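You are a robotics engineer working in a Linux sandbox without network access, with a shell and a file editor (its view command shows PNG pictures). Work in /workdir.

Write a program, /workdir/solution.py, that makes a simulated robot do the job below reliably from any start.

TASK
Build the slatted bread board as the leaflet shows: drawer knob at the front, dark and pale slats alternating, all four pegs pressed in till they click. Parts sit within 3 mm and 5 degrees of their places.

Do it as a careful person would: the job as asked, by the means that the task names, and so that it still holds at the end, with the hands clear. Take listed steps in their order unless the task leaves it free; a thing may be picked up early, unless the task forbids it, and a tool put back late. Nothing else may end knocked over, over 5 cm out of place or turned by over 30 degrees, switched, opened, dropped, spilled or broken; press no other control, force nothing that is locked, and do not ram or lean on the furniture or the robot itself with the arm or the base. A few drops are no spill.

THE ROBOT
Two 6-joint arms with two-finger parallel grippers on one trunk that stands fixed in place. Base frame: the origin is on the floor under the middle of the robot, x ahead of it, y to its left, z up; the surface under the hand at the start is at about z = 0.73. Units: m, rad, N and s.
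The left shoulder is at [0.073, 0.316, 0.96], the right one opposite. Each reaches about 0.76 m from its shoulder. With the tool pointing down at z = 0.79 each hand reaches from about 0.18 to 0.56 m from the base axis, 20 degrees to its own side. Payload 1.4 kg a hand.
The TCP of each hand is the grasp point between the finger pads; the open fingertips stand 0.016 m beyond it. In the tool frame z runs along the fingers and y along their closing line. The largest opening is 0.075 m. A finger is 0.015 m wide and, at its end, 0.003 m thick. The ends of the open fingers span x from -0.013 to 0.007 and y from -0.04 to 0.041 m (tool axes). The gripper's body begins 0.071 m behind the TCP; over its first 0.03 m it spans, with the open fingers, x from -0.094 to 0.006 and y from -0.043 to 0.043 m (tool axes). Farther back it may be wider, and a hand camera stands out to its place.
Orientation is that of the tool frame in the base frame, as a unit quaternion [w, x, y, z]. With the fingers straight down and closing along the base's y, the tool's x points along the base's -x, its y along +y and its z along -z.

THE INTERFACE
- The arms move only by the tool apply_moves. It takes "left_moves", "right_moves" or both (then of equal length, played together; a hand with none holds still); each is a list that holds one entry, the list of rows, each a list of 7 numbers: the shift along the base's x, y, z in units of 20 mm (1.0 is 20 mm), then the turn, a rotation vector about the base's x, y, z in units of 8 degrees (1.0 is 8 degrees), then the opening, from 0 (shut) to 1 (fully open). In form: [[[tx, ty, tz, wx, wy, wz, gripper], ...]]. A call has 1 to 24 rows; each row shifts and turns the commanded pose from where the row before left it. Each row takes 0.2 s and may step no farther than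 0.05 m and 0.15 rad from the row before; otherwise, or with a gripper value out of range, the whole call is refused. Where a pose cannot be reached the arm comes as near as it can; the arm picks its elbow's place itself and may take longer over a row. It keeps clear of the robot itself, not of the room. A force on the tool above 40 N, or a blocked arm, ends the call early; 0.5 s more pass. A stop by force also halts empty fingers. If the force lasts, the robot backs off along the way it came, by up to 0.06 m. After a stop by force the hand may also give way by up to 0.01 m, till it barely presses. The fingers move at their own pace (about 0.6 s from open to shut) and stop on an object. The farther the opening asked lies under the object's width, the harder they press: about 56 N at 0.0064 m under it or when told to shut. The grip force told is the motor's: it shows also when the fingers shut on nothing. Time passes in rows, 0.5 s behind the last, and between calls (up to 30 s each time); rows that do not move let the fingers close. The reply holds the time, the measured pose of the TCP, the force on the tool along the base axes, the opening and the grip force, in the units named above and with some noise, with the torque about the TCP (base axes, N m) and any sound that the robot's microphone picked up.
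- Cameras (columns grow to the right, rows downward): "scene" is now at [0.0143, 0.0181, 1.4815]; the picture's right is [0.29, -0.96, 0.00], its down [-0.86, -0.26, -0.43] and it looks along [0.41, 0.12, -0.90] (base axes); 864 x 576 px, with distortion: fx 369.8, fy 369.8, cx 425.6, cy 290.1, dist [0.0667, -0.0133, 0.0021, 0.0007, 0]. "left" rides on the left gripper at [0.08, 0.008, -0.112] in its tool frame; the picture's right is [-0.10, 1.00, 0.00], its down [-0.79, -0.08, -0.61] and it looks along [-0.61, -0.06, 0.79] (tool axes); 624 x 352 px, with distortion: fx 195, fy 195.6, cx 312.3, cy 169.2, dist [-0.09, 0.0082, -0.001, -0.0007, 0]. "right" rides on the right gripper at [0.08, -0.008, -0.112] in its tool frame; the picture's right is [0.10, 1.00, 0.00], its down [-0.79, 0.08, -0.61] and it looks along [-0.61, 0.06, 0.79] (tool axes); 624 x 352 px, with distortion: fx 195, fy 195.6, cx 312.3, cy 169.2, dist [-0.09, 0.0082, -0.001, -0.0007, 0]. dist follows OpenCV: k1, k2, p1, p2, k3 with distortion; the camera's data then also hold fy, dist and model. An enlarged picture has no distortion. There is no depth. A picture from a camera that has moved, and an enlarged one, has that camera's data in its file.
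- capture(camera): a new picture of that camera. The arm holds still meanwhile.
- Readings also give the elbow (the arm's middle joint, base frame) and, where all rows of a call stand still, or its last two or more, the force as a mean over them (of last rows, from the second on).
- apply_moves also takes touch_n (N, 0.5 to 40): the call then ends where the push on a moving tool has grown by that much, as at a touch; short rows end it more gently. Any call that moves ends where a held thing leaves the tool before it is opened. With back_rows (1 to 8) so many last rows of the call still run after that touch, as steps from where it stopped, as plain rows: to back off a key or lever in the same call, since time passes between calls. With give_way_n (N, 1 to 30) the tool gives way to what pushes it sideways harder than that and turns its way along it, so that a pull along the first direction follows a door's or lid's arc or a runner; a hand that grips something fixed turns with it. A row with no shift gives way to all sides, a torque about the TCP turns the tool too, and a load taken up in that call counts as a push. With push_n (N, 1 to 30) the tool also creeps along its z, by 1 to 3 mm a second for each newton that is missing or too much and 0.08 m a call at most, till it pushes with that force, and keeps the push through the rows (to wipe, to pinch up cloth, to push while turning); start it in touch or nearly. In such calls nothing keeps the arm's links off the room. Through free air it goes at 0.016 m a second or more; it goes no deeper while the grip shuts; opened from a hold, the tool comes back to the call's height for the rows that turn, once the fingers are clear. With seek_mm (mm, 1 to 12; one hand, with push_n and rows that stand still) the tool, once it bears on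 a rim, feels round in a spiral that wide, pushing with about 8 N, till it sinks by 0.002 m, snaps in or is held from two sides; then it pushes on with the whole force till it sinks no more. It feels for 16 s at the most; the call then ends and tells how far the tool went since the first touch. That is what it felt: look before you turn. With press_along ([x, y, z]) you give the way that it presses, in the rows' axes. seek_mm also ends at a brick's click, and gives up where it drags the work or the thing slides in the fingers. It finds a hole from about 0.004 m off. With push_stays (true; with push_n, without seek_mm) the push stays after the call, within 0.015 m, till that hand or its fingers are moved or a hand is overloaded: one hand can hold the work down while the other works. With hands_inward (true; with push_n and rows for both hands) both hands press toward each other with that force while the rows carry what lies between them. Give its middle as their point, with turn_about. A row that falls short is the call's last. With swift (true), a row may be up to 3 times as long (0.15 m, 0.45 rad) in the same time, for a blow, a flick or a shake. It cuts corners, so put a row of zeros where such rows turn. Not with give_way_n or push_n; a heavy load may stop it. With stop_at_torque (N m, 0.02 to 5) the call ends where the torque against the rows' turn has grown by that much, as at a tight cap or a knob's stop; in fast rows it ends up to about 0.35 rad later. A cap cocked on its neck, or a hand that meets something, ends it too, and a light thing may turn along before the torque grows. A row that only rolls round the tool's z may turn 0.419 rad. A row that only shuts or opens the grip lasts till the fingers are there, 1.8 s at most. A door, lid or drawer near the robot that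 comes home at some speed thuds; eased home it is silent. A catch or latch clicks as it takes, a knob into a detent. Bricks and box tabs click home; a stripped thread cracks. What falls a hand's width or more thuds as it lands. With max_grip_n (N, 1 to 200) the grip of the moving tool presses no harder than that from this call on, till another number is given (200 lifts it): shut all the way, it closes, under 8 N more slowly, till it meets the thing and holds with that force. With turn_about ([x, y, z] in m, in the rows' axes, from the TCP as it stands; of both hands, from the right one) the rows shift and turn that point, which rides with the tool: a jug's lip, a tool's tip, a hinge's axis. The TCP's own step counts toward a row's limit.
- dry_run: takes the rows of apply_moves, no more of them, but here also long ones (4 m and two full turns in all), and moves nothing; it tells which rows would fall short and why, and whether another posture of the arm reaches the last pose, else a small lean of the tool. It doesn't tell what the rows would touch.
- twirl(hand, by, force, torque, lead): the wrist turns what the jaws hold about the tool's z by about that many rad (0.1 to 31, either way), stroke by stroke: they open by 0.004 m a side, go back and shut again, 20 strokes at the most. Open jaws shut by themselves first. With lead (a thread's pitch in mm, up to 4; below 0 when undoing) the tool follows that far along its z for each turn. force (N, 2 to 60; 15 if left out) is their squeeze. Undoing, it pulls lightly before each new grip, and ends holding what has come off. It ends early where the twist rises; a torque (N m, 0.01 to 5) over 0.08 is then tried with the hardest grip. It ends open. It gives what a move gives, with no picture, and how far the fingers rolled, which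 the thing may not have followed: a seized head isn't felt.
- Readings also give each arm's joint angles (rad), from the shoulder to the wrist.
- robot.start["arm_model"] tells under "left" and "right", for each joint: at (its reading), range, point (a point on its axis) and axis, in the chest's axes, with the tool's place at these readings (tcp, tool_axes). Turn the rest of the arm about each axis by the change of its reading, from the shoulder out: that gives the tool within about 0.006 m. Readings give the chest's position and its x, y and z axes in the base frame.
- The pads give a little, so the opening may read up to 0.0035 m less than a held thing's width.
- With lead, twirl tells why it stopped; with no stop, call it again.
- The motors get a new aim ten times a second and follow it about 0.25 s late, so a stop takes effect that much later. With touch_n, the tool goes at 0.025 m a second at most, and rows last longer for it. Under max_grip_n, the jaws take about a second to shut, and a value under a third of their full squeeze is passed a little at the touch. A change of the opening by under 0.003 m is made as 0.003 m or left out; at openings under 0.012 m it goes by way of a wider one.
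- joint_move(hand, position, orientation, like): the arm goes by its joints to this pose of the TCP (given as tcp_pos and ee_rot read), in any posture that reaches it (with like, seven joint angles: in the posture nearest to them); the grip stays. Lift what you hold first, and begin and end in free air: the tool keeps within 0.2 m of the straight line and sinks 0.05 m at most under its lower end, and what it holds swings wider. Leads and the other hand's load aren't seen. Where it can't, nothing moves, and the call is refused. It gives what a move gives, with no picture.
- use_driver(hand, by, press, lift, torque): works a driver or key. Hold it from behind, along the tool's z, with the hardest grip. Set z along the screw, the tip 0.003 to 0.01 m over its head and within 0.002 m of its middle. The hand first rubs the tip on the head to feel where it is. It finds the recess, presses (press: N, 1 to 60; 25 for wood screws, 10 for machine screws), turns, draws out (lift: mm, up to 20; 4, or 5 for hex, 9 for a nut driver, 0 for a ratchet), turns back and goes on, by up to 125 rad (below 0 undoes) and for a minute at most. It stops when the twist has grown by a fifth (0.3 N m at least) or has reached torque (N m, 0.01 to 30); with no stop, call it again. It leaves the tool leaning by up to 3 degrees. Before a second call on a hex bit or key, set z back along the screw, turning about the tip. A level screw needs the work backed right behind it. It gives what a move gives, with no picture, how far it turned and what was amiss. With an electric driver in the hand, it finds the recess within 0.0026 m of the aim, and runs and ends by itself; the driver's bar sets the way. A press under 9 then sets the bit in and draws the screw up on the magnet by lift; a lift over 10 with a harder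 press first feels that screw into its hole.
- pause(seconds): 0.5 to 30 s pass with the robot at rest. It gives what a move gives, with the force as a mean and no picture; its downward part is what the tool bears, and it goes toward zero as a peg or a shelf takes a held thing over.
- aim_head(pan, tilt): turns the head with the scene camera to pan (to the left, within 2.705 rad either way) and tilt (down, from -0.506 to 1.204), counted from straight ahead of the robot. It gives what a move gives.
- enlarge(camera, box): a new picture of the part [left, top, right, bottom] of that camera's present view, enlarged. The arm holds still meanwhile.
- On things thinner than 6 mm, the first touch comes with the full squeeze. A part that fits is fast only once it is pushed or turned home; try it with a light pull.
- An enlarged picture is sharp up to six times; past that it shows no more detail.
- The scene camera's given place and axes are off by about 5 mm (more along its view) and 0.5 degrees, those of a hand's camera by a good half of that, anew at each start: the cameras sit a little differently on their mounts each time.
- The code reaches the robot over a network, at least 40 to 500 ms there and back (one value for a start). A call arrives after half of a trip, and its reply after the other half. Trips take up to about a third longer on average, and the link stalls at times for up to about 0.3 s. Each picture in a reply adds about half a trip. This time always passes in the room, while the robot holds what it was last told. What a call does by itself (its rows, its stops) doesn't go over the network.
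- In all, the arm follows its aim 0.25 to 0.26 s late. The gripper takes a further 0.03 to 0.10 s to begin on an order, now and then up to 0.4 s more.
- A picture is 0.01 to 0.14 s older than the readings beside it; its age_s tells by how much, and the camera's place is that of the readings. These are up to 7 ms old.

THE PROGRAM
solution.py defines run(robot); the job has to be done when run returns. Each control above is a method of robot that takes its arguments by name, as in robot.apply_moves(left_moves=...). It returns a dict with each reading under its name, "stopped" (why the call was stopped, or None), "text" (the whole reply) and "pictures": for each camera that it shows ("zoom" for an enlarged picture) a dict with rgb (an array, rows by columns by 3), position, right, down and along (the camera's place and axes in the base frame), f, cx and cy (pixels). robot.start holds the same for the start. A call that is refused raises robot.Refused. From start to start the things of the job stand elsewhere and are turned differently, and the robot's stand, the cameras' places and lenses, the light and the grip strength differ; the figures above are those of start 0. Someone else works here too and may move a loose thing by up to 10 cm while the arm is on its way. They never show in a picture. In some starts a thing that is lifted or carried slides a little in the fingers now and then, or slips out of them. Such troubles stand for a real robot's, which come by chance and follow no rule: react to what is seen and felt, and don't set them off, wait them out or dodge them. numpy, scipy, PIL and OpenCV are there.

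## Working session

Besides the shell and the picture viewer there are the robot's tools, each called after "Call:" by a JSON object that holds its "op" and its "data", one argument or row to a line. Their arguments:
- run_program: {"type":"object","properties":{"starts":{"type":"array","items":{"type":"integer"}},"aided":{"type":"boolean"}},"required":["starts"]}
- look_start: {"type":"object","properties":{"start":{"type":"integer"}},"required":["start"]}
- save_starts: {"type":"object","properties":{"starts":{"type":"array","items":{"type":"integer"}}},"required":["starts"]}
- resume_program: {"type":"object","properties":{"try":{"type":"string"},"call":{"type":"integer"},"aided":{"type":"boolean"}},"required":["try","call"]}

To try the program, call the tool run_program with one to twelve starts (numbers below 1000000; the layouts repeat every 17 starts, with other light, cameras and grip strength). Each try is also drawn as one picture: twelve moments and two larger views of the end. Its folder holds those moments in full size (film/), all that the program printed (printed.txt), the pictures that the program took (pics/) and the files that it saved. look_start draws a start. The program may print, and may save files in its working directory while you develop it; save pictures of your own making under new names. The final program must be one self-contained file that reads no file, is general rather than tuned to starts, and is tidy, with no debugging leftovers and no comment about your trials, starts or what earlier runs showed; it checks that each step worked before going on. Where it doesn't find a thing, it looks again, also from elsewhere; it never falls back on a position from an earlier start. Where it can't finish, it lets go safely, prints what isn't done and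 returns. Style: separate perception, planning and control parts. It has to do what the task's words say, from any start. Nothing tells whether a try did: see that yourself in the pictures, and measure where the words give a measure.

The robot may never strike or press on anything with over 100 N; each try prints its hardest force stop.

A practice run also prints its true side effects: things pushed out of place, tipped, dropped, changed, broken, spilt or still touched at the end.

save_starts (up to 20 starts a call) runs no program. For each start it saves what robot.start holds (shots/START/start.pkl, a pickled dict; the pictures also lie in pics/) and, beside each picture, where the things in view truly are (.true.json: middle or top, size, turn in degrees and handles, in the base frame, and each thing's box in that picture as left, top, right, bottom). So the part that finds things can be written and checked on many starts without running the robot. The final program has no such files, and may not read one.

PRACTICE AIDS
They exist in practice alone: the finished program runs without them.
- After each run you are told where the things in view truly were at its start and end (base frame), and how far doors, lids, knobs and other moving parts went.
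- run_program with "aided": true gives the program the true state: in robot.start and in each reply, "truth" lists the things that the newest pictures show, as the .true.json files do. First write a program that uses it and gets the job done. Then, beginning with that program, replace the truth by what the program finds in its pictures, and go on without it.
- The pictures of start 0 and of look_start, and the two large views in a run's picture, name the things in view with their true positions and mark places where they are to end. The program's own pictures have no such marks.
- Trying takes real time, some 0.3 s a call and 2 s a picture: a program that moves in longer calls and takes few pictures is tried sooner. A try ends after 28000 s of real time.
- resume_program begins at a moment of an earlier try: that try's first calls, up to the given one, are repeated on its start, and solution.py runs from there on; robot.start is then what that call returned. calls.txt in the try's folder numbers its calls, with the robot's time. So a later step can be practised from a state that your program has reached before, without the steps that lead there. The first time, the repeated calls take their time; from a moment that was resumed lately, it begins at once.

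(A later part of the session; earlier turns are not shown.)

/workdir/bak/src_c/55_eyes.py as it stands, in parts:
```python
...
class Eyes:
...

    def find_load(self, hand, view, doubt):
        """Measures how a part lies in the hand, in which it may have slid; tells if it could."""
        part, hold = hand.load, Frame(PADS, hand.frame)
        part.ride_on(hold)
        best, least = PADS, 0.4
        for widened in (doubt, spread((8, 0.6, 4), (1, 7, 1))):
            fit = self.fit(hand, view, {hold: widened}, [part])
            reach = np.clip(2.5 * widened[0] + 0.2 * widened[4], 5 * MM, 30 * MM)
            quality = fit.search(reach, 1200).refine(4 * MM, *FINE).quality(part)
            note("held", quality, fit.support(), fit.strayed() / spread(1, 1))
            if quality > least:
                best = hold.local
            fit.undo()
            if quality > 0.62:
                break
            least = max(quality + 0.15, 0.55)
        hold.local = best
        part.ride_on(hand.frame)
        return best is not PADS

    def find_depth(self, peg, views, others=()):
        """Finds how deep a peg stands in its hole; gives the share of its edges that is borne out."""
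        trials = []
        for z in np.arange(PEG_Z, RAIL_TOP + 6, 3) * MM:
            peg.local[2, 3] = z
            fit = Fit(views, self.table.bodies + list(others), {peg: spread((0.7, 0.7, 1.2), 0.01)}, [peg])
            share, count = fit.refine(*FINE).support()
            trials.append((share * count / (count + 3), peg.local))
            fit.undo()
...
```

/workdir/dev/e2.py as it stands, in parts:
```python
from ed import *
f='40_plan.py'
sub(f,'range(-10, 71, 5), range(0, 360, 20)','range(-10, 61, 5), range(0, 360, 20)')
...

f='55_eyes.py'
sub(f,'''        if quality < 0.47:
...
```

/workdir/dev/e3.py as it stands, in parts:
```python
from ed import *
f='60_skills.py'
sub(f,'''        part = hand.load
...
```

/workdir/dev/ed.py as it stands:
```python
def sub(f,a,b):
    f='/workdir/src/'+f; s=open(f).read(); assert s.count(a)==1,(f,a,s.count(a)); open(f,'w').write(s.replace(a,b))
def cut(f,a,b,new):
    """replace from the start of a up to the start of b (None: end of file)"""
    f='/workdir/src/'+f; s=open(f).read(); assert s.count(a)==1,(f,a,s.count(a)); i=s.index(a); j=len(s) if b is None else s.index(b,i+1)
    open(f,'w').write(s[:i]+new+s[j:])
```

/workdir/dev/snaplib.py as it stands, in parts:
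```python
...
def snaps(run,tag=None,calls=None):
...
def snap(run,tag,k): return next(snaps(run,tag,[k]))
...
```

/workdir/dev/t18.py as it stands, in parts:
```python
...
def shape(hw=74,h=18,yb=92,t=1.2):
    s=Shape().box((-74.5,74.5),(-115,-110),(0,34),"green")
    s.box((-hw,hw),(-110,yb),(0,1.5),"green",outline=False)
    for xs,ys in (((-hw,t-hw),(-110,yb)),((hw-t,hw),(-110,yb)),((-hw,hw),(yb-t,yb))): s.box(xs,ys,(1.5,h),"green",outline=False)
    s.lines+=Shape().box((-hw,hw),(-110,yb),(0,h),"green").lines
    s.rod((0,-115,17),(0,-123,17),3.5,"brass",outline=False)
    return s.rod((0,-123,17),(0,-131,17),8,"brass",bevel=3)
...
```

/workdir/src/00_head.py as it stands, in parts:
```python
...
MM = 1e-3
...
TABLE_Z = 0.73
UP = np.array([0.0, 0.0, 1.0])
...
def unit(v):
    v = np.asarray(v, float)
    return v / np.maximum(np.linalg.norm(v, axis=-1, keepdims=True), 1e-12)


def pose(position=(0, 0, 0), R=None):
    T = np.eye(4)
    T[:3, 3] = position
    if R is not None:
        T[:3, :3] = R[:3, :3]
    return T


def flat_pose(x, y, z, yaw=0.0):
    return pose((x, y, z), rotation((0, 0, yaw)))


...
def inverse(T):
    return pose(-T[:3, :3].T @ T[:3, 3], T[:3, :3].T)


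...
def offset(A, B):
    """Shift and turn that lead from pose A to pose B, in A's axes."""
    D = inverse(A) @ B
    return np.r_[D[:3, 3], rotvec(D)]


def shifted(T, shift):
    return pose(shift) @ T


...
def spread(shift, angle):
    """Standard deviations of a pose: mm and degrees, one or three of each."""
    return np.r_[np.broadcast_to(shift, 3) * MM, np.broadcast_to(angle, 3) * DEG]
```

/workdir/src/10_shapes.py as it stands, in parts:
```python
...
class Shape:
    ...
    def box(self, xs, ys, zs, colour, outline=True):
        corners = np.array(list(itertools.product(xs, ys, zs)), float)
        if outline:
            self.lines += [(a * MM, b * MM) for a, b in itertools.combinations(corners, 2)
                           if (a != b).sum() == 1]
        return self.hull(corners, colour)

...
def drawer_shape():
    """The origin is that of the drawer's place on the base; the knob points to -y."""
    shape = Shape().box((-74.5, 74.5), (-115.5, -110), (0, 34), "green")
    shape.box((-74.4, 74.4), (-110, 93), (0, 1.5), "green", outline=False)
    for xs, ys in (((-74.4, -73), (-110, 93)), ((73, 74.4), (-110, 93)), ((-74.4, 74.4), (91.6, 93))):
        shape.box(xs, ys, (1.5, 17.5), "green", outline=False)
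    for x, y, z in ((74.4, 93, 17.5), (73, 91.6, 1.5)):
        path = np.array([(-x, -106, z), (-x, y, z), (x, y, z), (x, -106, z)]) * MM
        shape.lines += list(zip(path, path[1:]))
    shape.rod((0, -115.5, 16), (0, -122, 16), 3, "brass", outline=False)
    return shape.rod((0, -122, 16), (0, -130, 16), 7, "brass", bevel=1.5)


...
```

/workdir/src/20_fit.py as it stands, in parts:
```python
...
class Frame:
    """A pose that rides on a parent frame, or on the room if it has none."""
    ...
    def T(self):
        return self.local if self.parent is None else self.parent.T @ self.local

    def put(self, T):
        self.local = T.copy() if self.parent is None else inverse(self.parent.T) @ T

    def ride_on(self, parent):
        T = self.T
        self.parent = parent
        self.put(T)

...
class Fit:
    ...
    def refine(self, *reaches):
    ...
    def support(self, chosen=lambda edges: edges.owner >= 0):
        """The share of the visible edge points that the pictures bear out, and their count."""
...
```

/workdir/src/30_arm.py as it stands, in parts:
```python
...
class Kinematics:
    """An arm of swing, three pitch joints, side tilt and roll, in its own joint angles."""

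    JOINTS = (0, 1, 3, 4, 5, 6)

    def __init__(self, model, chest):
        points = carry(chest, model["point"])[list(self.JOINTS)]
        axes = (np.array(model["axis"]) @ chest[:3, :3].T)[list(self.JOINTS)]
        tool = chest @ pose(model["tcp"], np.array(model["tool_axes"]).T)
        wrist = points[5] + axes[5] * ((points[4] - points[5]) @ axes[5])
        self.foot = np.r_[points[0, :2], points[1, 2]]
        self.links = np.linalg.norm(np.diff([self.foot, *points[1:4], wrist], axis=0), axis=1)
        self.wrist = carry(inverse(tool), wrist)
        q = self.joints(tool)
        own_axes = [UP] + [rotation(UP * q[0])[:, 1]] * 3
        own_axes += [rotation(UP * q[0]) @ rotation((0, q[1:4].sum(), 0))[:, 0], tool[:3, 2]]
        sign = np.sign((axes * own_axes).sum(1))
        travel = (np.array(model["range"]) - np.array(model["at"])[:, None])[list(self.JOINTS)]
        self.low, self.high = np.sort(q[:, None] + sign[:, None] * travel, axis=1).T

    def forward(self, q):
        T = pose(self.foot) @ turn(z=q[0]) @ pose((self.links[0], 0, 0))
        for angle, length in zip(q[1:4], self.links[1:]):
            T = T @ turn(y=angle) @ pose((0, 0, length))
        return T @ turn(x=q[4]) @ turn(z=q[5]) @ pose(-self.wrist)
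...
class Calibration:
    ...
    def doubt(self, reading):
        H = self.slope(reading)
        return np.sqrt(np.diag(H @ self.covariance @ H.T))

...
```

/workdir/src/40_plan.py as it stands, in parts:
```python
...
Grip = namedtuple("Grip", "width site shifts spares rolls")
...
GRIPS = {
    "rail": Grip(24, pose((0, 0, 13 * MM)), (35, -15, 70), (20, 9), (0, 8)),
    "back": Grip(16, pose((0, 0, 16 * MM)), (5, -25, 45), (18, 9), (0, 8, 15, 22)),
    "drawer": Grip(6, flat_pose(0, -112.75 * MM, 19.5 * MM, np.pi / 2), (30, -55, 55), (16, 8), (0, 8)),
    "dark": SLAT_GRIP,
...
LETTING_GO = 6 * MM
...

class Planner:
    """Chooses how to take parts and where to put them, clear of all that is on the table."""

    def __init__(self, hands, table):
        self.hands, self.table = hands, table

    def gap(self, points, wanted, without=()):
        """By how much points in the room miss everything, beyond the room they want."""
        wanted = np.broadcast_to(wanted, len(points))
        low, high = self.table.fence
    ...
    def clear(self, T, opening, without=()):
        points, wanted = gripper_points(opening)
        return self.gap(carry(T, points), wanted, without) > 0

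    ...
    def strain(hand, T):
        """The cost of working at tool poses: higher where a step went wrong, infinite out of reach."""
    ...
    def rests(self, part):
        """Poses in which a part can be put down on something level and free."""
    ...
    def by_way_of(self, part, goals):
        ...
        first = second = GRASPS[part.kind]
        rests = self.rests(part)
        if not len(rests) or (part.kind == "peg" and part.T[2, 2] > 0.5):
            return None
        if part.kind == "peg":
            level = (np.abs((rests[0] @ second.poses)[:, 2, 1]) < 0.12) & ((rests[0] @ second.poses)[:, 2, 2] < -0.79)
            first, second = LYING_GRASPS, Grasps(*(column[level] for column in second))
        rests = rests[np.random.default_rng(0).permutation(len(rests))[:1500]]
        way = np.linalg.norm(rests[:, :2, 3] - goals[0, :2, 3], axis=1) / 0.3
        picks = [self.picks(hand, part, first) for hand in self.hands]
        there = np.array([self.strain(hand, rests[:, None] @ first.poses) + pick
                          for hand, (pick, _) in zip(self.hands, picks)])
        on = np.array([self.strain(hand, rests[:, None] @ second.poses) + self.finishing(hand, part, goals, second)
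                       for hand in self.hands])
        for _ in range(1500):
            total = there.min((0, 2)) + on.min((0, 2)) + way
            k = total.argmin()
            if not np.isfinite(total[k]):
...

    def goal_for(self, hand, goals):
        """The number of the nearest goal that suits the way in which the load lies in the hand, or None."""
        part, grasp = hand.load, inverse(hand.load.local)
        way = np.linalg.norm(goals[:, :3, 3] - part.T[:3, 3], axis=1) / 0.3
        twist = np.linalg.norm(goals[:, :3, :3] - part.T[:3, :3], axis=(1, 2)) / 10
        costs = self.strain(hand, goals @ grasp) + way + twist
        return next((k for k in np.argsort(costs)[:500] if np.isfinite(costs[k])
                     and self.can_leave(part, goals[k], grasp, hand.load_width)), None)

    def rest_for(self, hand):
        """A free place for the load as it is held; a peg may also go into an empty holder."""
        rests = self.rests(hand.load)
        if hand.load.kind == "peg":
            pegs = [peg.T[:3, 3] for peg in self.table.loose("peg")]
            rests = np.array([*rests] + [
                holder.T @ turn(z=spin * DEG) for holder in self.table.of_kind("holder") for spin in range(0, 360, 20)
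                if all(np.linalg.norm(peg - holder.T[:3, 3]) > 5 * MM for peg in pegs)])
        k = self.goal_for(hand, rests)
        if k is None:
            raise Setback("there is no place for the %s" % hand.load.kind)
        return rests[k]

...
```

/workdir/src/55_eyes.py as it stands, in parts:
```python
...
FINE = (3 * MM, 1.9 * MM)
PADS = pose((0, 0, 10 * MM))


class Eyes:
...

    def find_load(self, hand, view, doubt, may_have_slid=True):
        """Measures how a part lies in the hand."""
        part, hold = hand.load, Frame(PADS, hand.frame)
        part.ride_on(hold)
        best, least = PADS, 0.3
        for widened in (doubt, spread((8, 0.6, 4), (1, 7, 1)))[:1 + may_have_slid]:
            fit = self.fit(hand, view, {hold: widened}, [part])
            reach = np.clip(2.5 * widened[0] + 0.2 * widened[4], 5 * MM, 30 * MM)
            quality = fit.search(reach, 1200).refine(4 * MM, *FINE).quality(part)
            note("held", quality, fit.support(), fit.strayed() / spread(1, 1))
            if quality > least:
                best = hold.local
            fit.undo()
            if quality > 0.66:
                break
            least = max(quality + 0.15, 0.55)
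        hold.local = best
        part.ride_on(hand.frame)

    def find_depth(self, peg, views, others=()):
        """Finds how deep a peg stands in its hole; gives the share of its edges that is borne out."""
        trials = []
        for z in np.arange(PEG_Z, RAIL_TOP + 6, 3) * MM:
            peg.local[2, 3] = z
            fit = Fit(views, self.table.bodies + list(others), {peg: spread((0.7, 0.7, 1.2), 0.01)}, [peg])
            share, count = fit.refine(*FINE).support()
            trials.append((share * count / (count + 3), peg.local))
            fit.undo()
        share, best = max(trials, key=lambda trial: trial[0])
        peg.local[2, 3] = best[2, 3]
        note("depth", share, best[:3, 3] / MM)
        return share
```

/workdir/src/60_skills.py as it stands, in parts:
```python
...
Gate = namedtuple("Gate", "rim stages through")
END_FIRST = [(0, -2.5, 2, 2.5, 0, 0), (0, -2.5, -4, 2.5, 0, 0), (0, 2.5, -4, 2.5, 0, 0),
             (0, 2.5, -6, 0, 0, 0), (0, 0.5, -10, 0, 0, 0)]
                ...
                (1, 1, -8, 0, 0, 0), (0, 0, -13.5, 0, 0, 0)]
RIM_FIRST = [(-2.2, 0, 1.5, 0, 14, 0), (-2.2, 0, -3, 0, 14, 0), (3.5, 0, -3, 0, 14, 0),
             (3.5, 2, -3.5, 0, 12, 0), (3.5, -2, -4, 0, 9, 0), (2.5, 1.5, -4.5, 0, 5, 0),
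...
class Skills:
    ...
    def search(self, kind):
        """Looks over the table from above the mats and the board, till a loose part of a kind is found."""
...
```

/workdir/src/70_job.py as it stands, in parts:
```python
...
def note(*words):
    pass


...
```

```bash
cd /workdir/dev && cat > /tmp/e1.py <<'EOF'
from ed import *
# joint limit
sub('30_arm.py','''        self.low, self.high = np.sort(q[:, None] + sign[:, None] * travel, axis=1).T
''','''        self.low, self.high = np.sort(q[:, None] + sign[:, None] * travel, axis=1).T
        if self.foot[1] > 0:
            self.low[0] = max(self.low[0], -self.INWARD_SWING)
        else:
            self.high[0] = min(self.high[0], self.INWARD_SWING)
''')
sub('30_arm.py','''    JOINTS = (0, 1, 3, 4, 5, 6)
''','''    JOINTS = (0, 1, 3, 4, 5, 6)
    INWARD_SWING = 1.145  # rad; beyond it the arm would meet the trunk
''')
# drawer shape and grips
sub('10_shapes.py','''    for xs, ys in (((-74.4, -73), (-110, 93)), ((73, 74.4), (-110, 93)), ((-74.4, 74.4), (91.6, 93))):
        shape.box(xs, ys, (1.5, 17.5), "green", outline=False)
''','''    for xs, ys in (((-74.4, -73), (-110, 93)), ((73, 74.4), (-110, 93)),
                   ((-74.4, 74.4), (91.6, 93)), ((-74.4, 74.4), (-110, -107))):
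        shape.box(xs, ys, (1.5, 17.5), "green", outline=False)
''')
sub('40_plan.py','Grip(24, pose((0, 0, 13 * MM)), (35, -15, 70)','Grip(24, pose((0, 0, 7 * MM)), (35, -15, 70)')
sub('40_plan.py','Grip(16, pose((0, 0, 16 * MM)), (5, -25, 45)','Grip(16, pose((0, 0, 9 * MM)), (5, -25, 45)')
sub('40_plan.py','Grip(6, flat_pose(0, -112.75 * MM, 19.5 * MM, np.pi / 2)','Grip(8.8, flat_pose(0, -111.25 * MM, 7 * MM, np.pi / 2)')
# goals for a held load
cut('40_plan.py','    def goal_for(self, hand, goals):','    def rest_for','''    def goal_for(self, hand, goals):
        """The number of the nearest goal that suits the way in which the load is held, or None."""
        part, opening = hand.load, hand.load_width + LETTING_GO
        tools = goals @ inverse(part.local)
        way = np.linalg.norm(goals[:, :3, 3] - part.T[:3, 3], axis=1) / 0.3
        twist = np.linalg.norm(goals[:, :3, :3] - part.T[:3, :3], axis=(1, 2)) / 10
        costs = np.where(tools[:, 2, 2] < -0.4, self.strain(hand, tools), np.inf)
        costs += way + twist + off_the_mats(goals)
        return next((k for k in np.argsort(costs)[:800] if np.isfinite(costs[k])
                     and self.clear(shifted(tools[k], UP * 4 * MM), opening, [part])), None)

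''')
sub('40_plan.py','''        way = np.linalg.norm(rests[:, :2, 3] - goals[0, :2, 3], axis=1) / 0.3
''','''        way = np.linalg.norm(rests[:, :2, 3] - goals[0, :2, 3], axis=1) / 0.3 + off_the_mats(rests)
''')
sub('40_plan.py','''class Planner:
''','''def off_the_mats(rests):
    """Parts show less well against the bare table."""
    return 1.5 * (rests[:, 2, 3] < TABLE_Z + 6 * MM)


class Planner:
''')
# gates
cut('60_skills.py','END_FIRST = [','RIM_FIRST = [','''END_FIRST = [(0, -2.5, 2, 2.5, 0, 0), (0, -2.5, -6, 2.5, 0, 0), (0, 2.5, -6, 2.5, 0, 0),
             (0, 2.5, -7, 0, 0, 0), (0, 0.5, -11, 0, 0, 0)]
SIDE_FIRST = [(-3, -4, 3, 4, 0, 0), (-3, -4, -7, 4, 0, 0), (-3, 5, -7, 4, 0, 0),
              (-3, 5, -8, 0, 0, 0), (-3, 1, -14, 0, 0, 0)]
CORNER_FIRST = [(-2.5, -2.5, 1.5, 2, 16, 0), (-2.5, -2.5, -5.5, 2, 16, 0), (-2.5, 3, -5.5, 2, 16, 0),
                (-2.5, 3, -5.5, 0, 16, 0), (3.5, 3, -6, 0, 16, 0), (3.5, 2.5, -6.5, 0, 14, 1.2),
                (3.5, 2.5, -7, 0, 11, -1.2), (3, 2, -7.5, 0, 7, 1.2), (3, 2, -8, 0, 3, -1.2),
                (1, 1, -9, 0, 0, 0), (0, 0, -13.5, 0, 0, 0)]
''')
cut('55_eyes.py','    def find_load(','    def find_depth','''    def find_load(self, hand, view, doubt):
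        """Measures how a part lies in the hand; doubt is along it, across it and upward.

        If the picture bears that out poorly, the part may have slid down or swung between the pads.
        """
        part, closing = hand.load, hand.frame.T[:3, 1]
        along = unit(np.cross(closing, UP))
        hold = Frame(PADS, hand.frame)
        hold.put(pose(hold.T[:3, 3], np.c_[along, closing, np.cross(along, closing)]))
        part.ride_on(hold)
        before = best = hold.local
        least = 0.3
        for start, freedom in ((before, doubt), (before @ pose(UP * -5 * MM), SLID)):
            hold.local = start
            fit = self.fit(hand, view, {hold: freedom}, [part])
            reach = np.clip(2.5 * freedom[:3].max() + 0.2 * freedom[4], 5 * MM, 25 * MM)
            quality = fit.search(reach, 1200).refine(4 * MM, *FINE).quality(part)
            change = offset(before, hold.local)
            note("held", quality, fit.support(), change / spread(1, 1))
            if quality > least and abs(change[0]) < 3 * doubt[0] + 2 * MM and change[2] < 4 * MM:
                best = hold.local
            if quality > 0.66:
                break
            least = max(quality + 0.15, 0.55)
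        hold.local = best
        part.ride_on(hand.frame)

''')
sub('55_eyes.py','''PADS = pose((0, 0, 10 * MM))
''','''PADS = pose((0, 0, 10 * MM))
SLID = spread((1, 0.6, 6), (2, 6, 3))
''')
EOF
python3 /tmp/e1.py 2>&1 || (cp /tmp/e1.py ./_e.py && python3 _e.py); cd .. && ./build.sh dev; cat dev/t36.py; cat dev/lib.py | head -40
```

```text
Traceback (most recent call last):
  File "/tmp/e1.py", line 1, in <module>
    from ed import *
ModuleNotFoundError: No module named 'ed'
# overlay of the model after find_load / at is_below
from snaplib import *
import sys
run=sys.argv[1]; calls=list(map(int,sys.argv[3:])); sc=float(sys.argv[2]); ims=[]
lib.note=say
for s in snaps(run,'find_load',calls):
    hand,view=s.args[:2]
    s.eyes.find_load(*s.args,**s.kw)
    print(s.k,'tcp in part',inverse(hand.load.local)[:3,3]/MM,'cam in part',carry(inverse(hand.load.T),hand.camera.T[:3,3])/MM)
    im=wire(view,s.table.bodies+hand.bodies,sc)
    raw=cv2.resize(view.rgb[:,:,::-1],None,fx=sc,fy=sc,interpolation=cv2.INTER_CUBIC)
    ends=carry(hand.load.T,ends_of(hand.load)); e=ends[np.linalg.norm(ends-hand.camera.T[:3,3],axis=1).argmin()]
    u,v=(view.project(e)[0]*sc).astype(int); u=np.clip(u,150,im.shape[1]-150); v=np.clip(v+40,160,im.shape[0]-160)
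    ims+=[label(raw[v-160:v+160,u-150:u+150].copy(),str(s.k)),im[v-160:v+160,u-150:u+150]]
cv2.imwrite('../tmp/a.png',grid(ims,4))
import glob,os,pickle,json,time,sys
os.environ.setdefault('OMP_NUM_THREADS','1'); os.environ.setdefault('OPENBLAS_NUM_THREADS','1')
for _f in sorted(glob.glob('/workdir/src/*.py')): exec(compile(open(_f).read(),_f,'exec'))
np.set_printoptions(precision=2,suppress=True,linewidth=170)
def draw(fit,k=0,sc=2):
    e=fit.edges[k]; im=cv2.resize(e.view.rgb[:,:,::-1],None,fx=sc,fy=sc,interpolation=cv2.INTER_CUBIC)
    d,w=e.peaks(); mv=e.linearise([])[0]
    ok=((np.abs(d-mv[:,None])<2.2*e.noise[:,None])&(w>0.3)).any(1)
    for uv,o in zip(e.uv+mv[:,None]*e.normal,ok):
        cv2.circle(im,tuple(np.round(((uv+0.5)*sc-0.5)*8).astype(int)),10,(0,255,0) if o else (255,0,255),-1,cv2.LINE_AA,3)
    return im
def grid(ims,nc):
    h=max(i.shape[0] for i in ims); w=max(i.shape[1] for i in ims)
    ims=[np.pad(i,((0,h-i.shape[0]),(0,w-i.shape[1]),(0,0))) for i in ims]
    while len(ims)%nc: ims.append(np.zeros_like(ims[0]))
    return np.vstack([np.hstack(ims[i:i+nc]) for i in range(0,len(ims),nc)])
KIND={'bread board base':'base','notched rail':'rail','back rail':'back','crumb drawer':'drawer','dark slat':'dark','pale slat':'pale','keeper strip':'keeper','locking peg':'peg'}
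def truth_bodies(truth):
    out=[]
    for t in truth:
        k=KIND[t['name']]
        if t['tilt']>1: continue
        a=t['yaw']*DEG+(np.pi/2 if k in('back','dark','pale') else 0)
        T=flat_pose(t['centre'][0],t['centre'][1],t['foot_top_z'][0],a)
        if k=='drawer': T=T@pose((0,0.0195,0))
        out.append(Body(k,T))
    return out
def six(v): return np.r_[v[:3]*1e3,v[3:]/DEG]
def undist(p):
    K=np.array([[p['f'],0,p['cx']],[0,p['fy'],p['cy']],[0,0,1]]); K2=K.copy(); K2[1,1]=p['f']
    return dict(p,rgb=cv2.undistort(p['rgb'],K,np.array(p['dist'],float),None,K2))
def survey_tiles(tiles,verbose=True):
    cam=Frame(camera_pose(tiles[0])); views=[View(p,cam) for p in tiles]
    area=(0.15,-0.56),(0.72,0.70); B=[]; F=Finder(PlanView(views,*area),B); t=time.time()
    F.find('mat',2,0.35); F.find('base',1,0.45)
    free={cam:spread(5,0.5)}; free.update({b:leeway(b,5,2) for b in B})
    f=Fit(views,B,free).refine(5*MM,3*MM,1.9*MM)
    F.plan=PlanView(views,*area); F.find_kit()
    free={cam:spread(5,0.5)}; free.update({b:leeway(b,5,2) for b in B})
    f=Fit(views,B,free).refine(3*MM,1.9*MM)
```

```bash
cd /workdir/dev && cat > t44.py <<'EOF'
from snaplib import *
s=snap('010_start1','grip',None) if 0 else next(snaps('010_start1','grip'))
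for h in s.hands:
    k=h.model.kinematics; print(h.side,k.wrist/MM,k.links/MM,k.foot,k.low,k.high)
EOF
python3 t44.py; cat t16.py | head -30
```

```text
left [ -43.99   -0.07 -166.24] [ 20.06 263.95 252.23  74.01] [0.06 0.3  0.96] [-3.02 -1.54 -0.21 -1.3  -1.54 -2.06] [2.58 2.06 2.81 1.78 1.54 2.06]
right [ -43.92   -0.05 -166.31] [ 20.02 264.02 252.22  73.92] [ 0.06 -0.3   0.96] [-2.58 -1.54 -0.2  -1.3  -1.54 -2.06] [3.02 2.06 2.81 1.78 1.54 2.06]
from lib import *
class R: pass
def load_map(run):
    L=pickle.load(open(f'/workdir/runs/{run}/log.pkl','rb')); r=R()
    if run.startswith('005'): r.start=L[0][1]; tiles=[x['pictures']['zoom'] for t,x in L if t=='tile']
    else: r.start=L[0]; tiles=[x['pictures']['zoom'] for n,k,x in L[1] if n=='enlarge' and k['camera']=='scene'][1:5]
    job=Job(r); tb=job.table
    cam,views,B,f=survey_tiles(tiles,False)
    tb.bodies=B; tb.base=tb.of_kind('base')[0]; tb.bound(); tb.add_racks()
    return job
def desc(m):
    G=m.grasp; return f'{m.hand.side} cost {m.cost:.1f} roll {m.roll} tilt {angle_between(-(m.part.T@G)[:3,2],UP)/DEG:.0f} pitch {angle_between(-G[:3,2],UP)/DEG:.0f}'
if __name__=='__main__':
  for s in sys.argv[1:]:
    job=load_map(s); P=job.planner; tb=job.table
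    print(s,tb.base.centre,[round(b.T[2,2]) for b in tb.of_kind('peg')])
    for n,step in enumerate(STEPS):
        if n==1:
            mats=tb.of_kind('mat'); front=min(m.corners[:,0].min() for m in mats); mid=np.mean([m.T[:2,3] for m in mats],0)
            goal=flat_pose(max(0.39,front+0.085),mid[1],TABLE_Z,-np.pi/2)
            tb.base.put(goal)
        for spot in step:
            if n<6:
                b=tb.loose(spot.kind)
                if b: b[0].parent=tb.base; b[0].local=spot.seats[0].copy()
                continue
            for _ in range(3):
                t=time.time(); goals=tb.base.T@spot.seats
                m=P.move_for(sorted(tb.loose(spot.kind),key=lambda b:b.centre[0]),goals)
                if m is None: print('  ',spot.name,'NONE'); break
```

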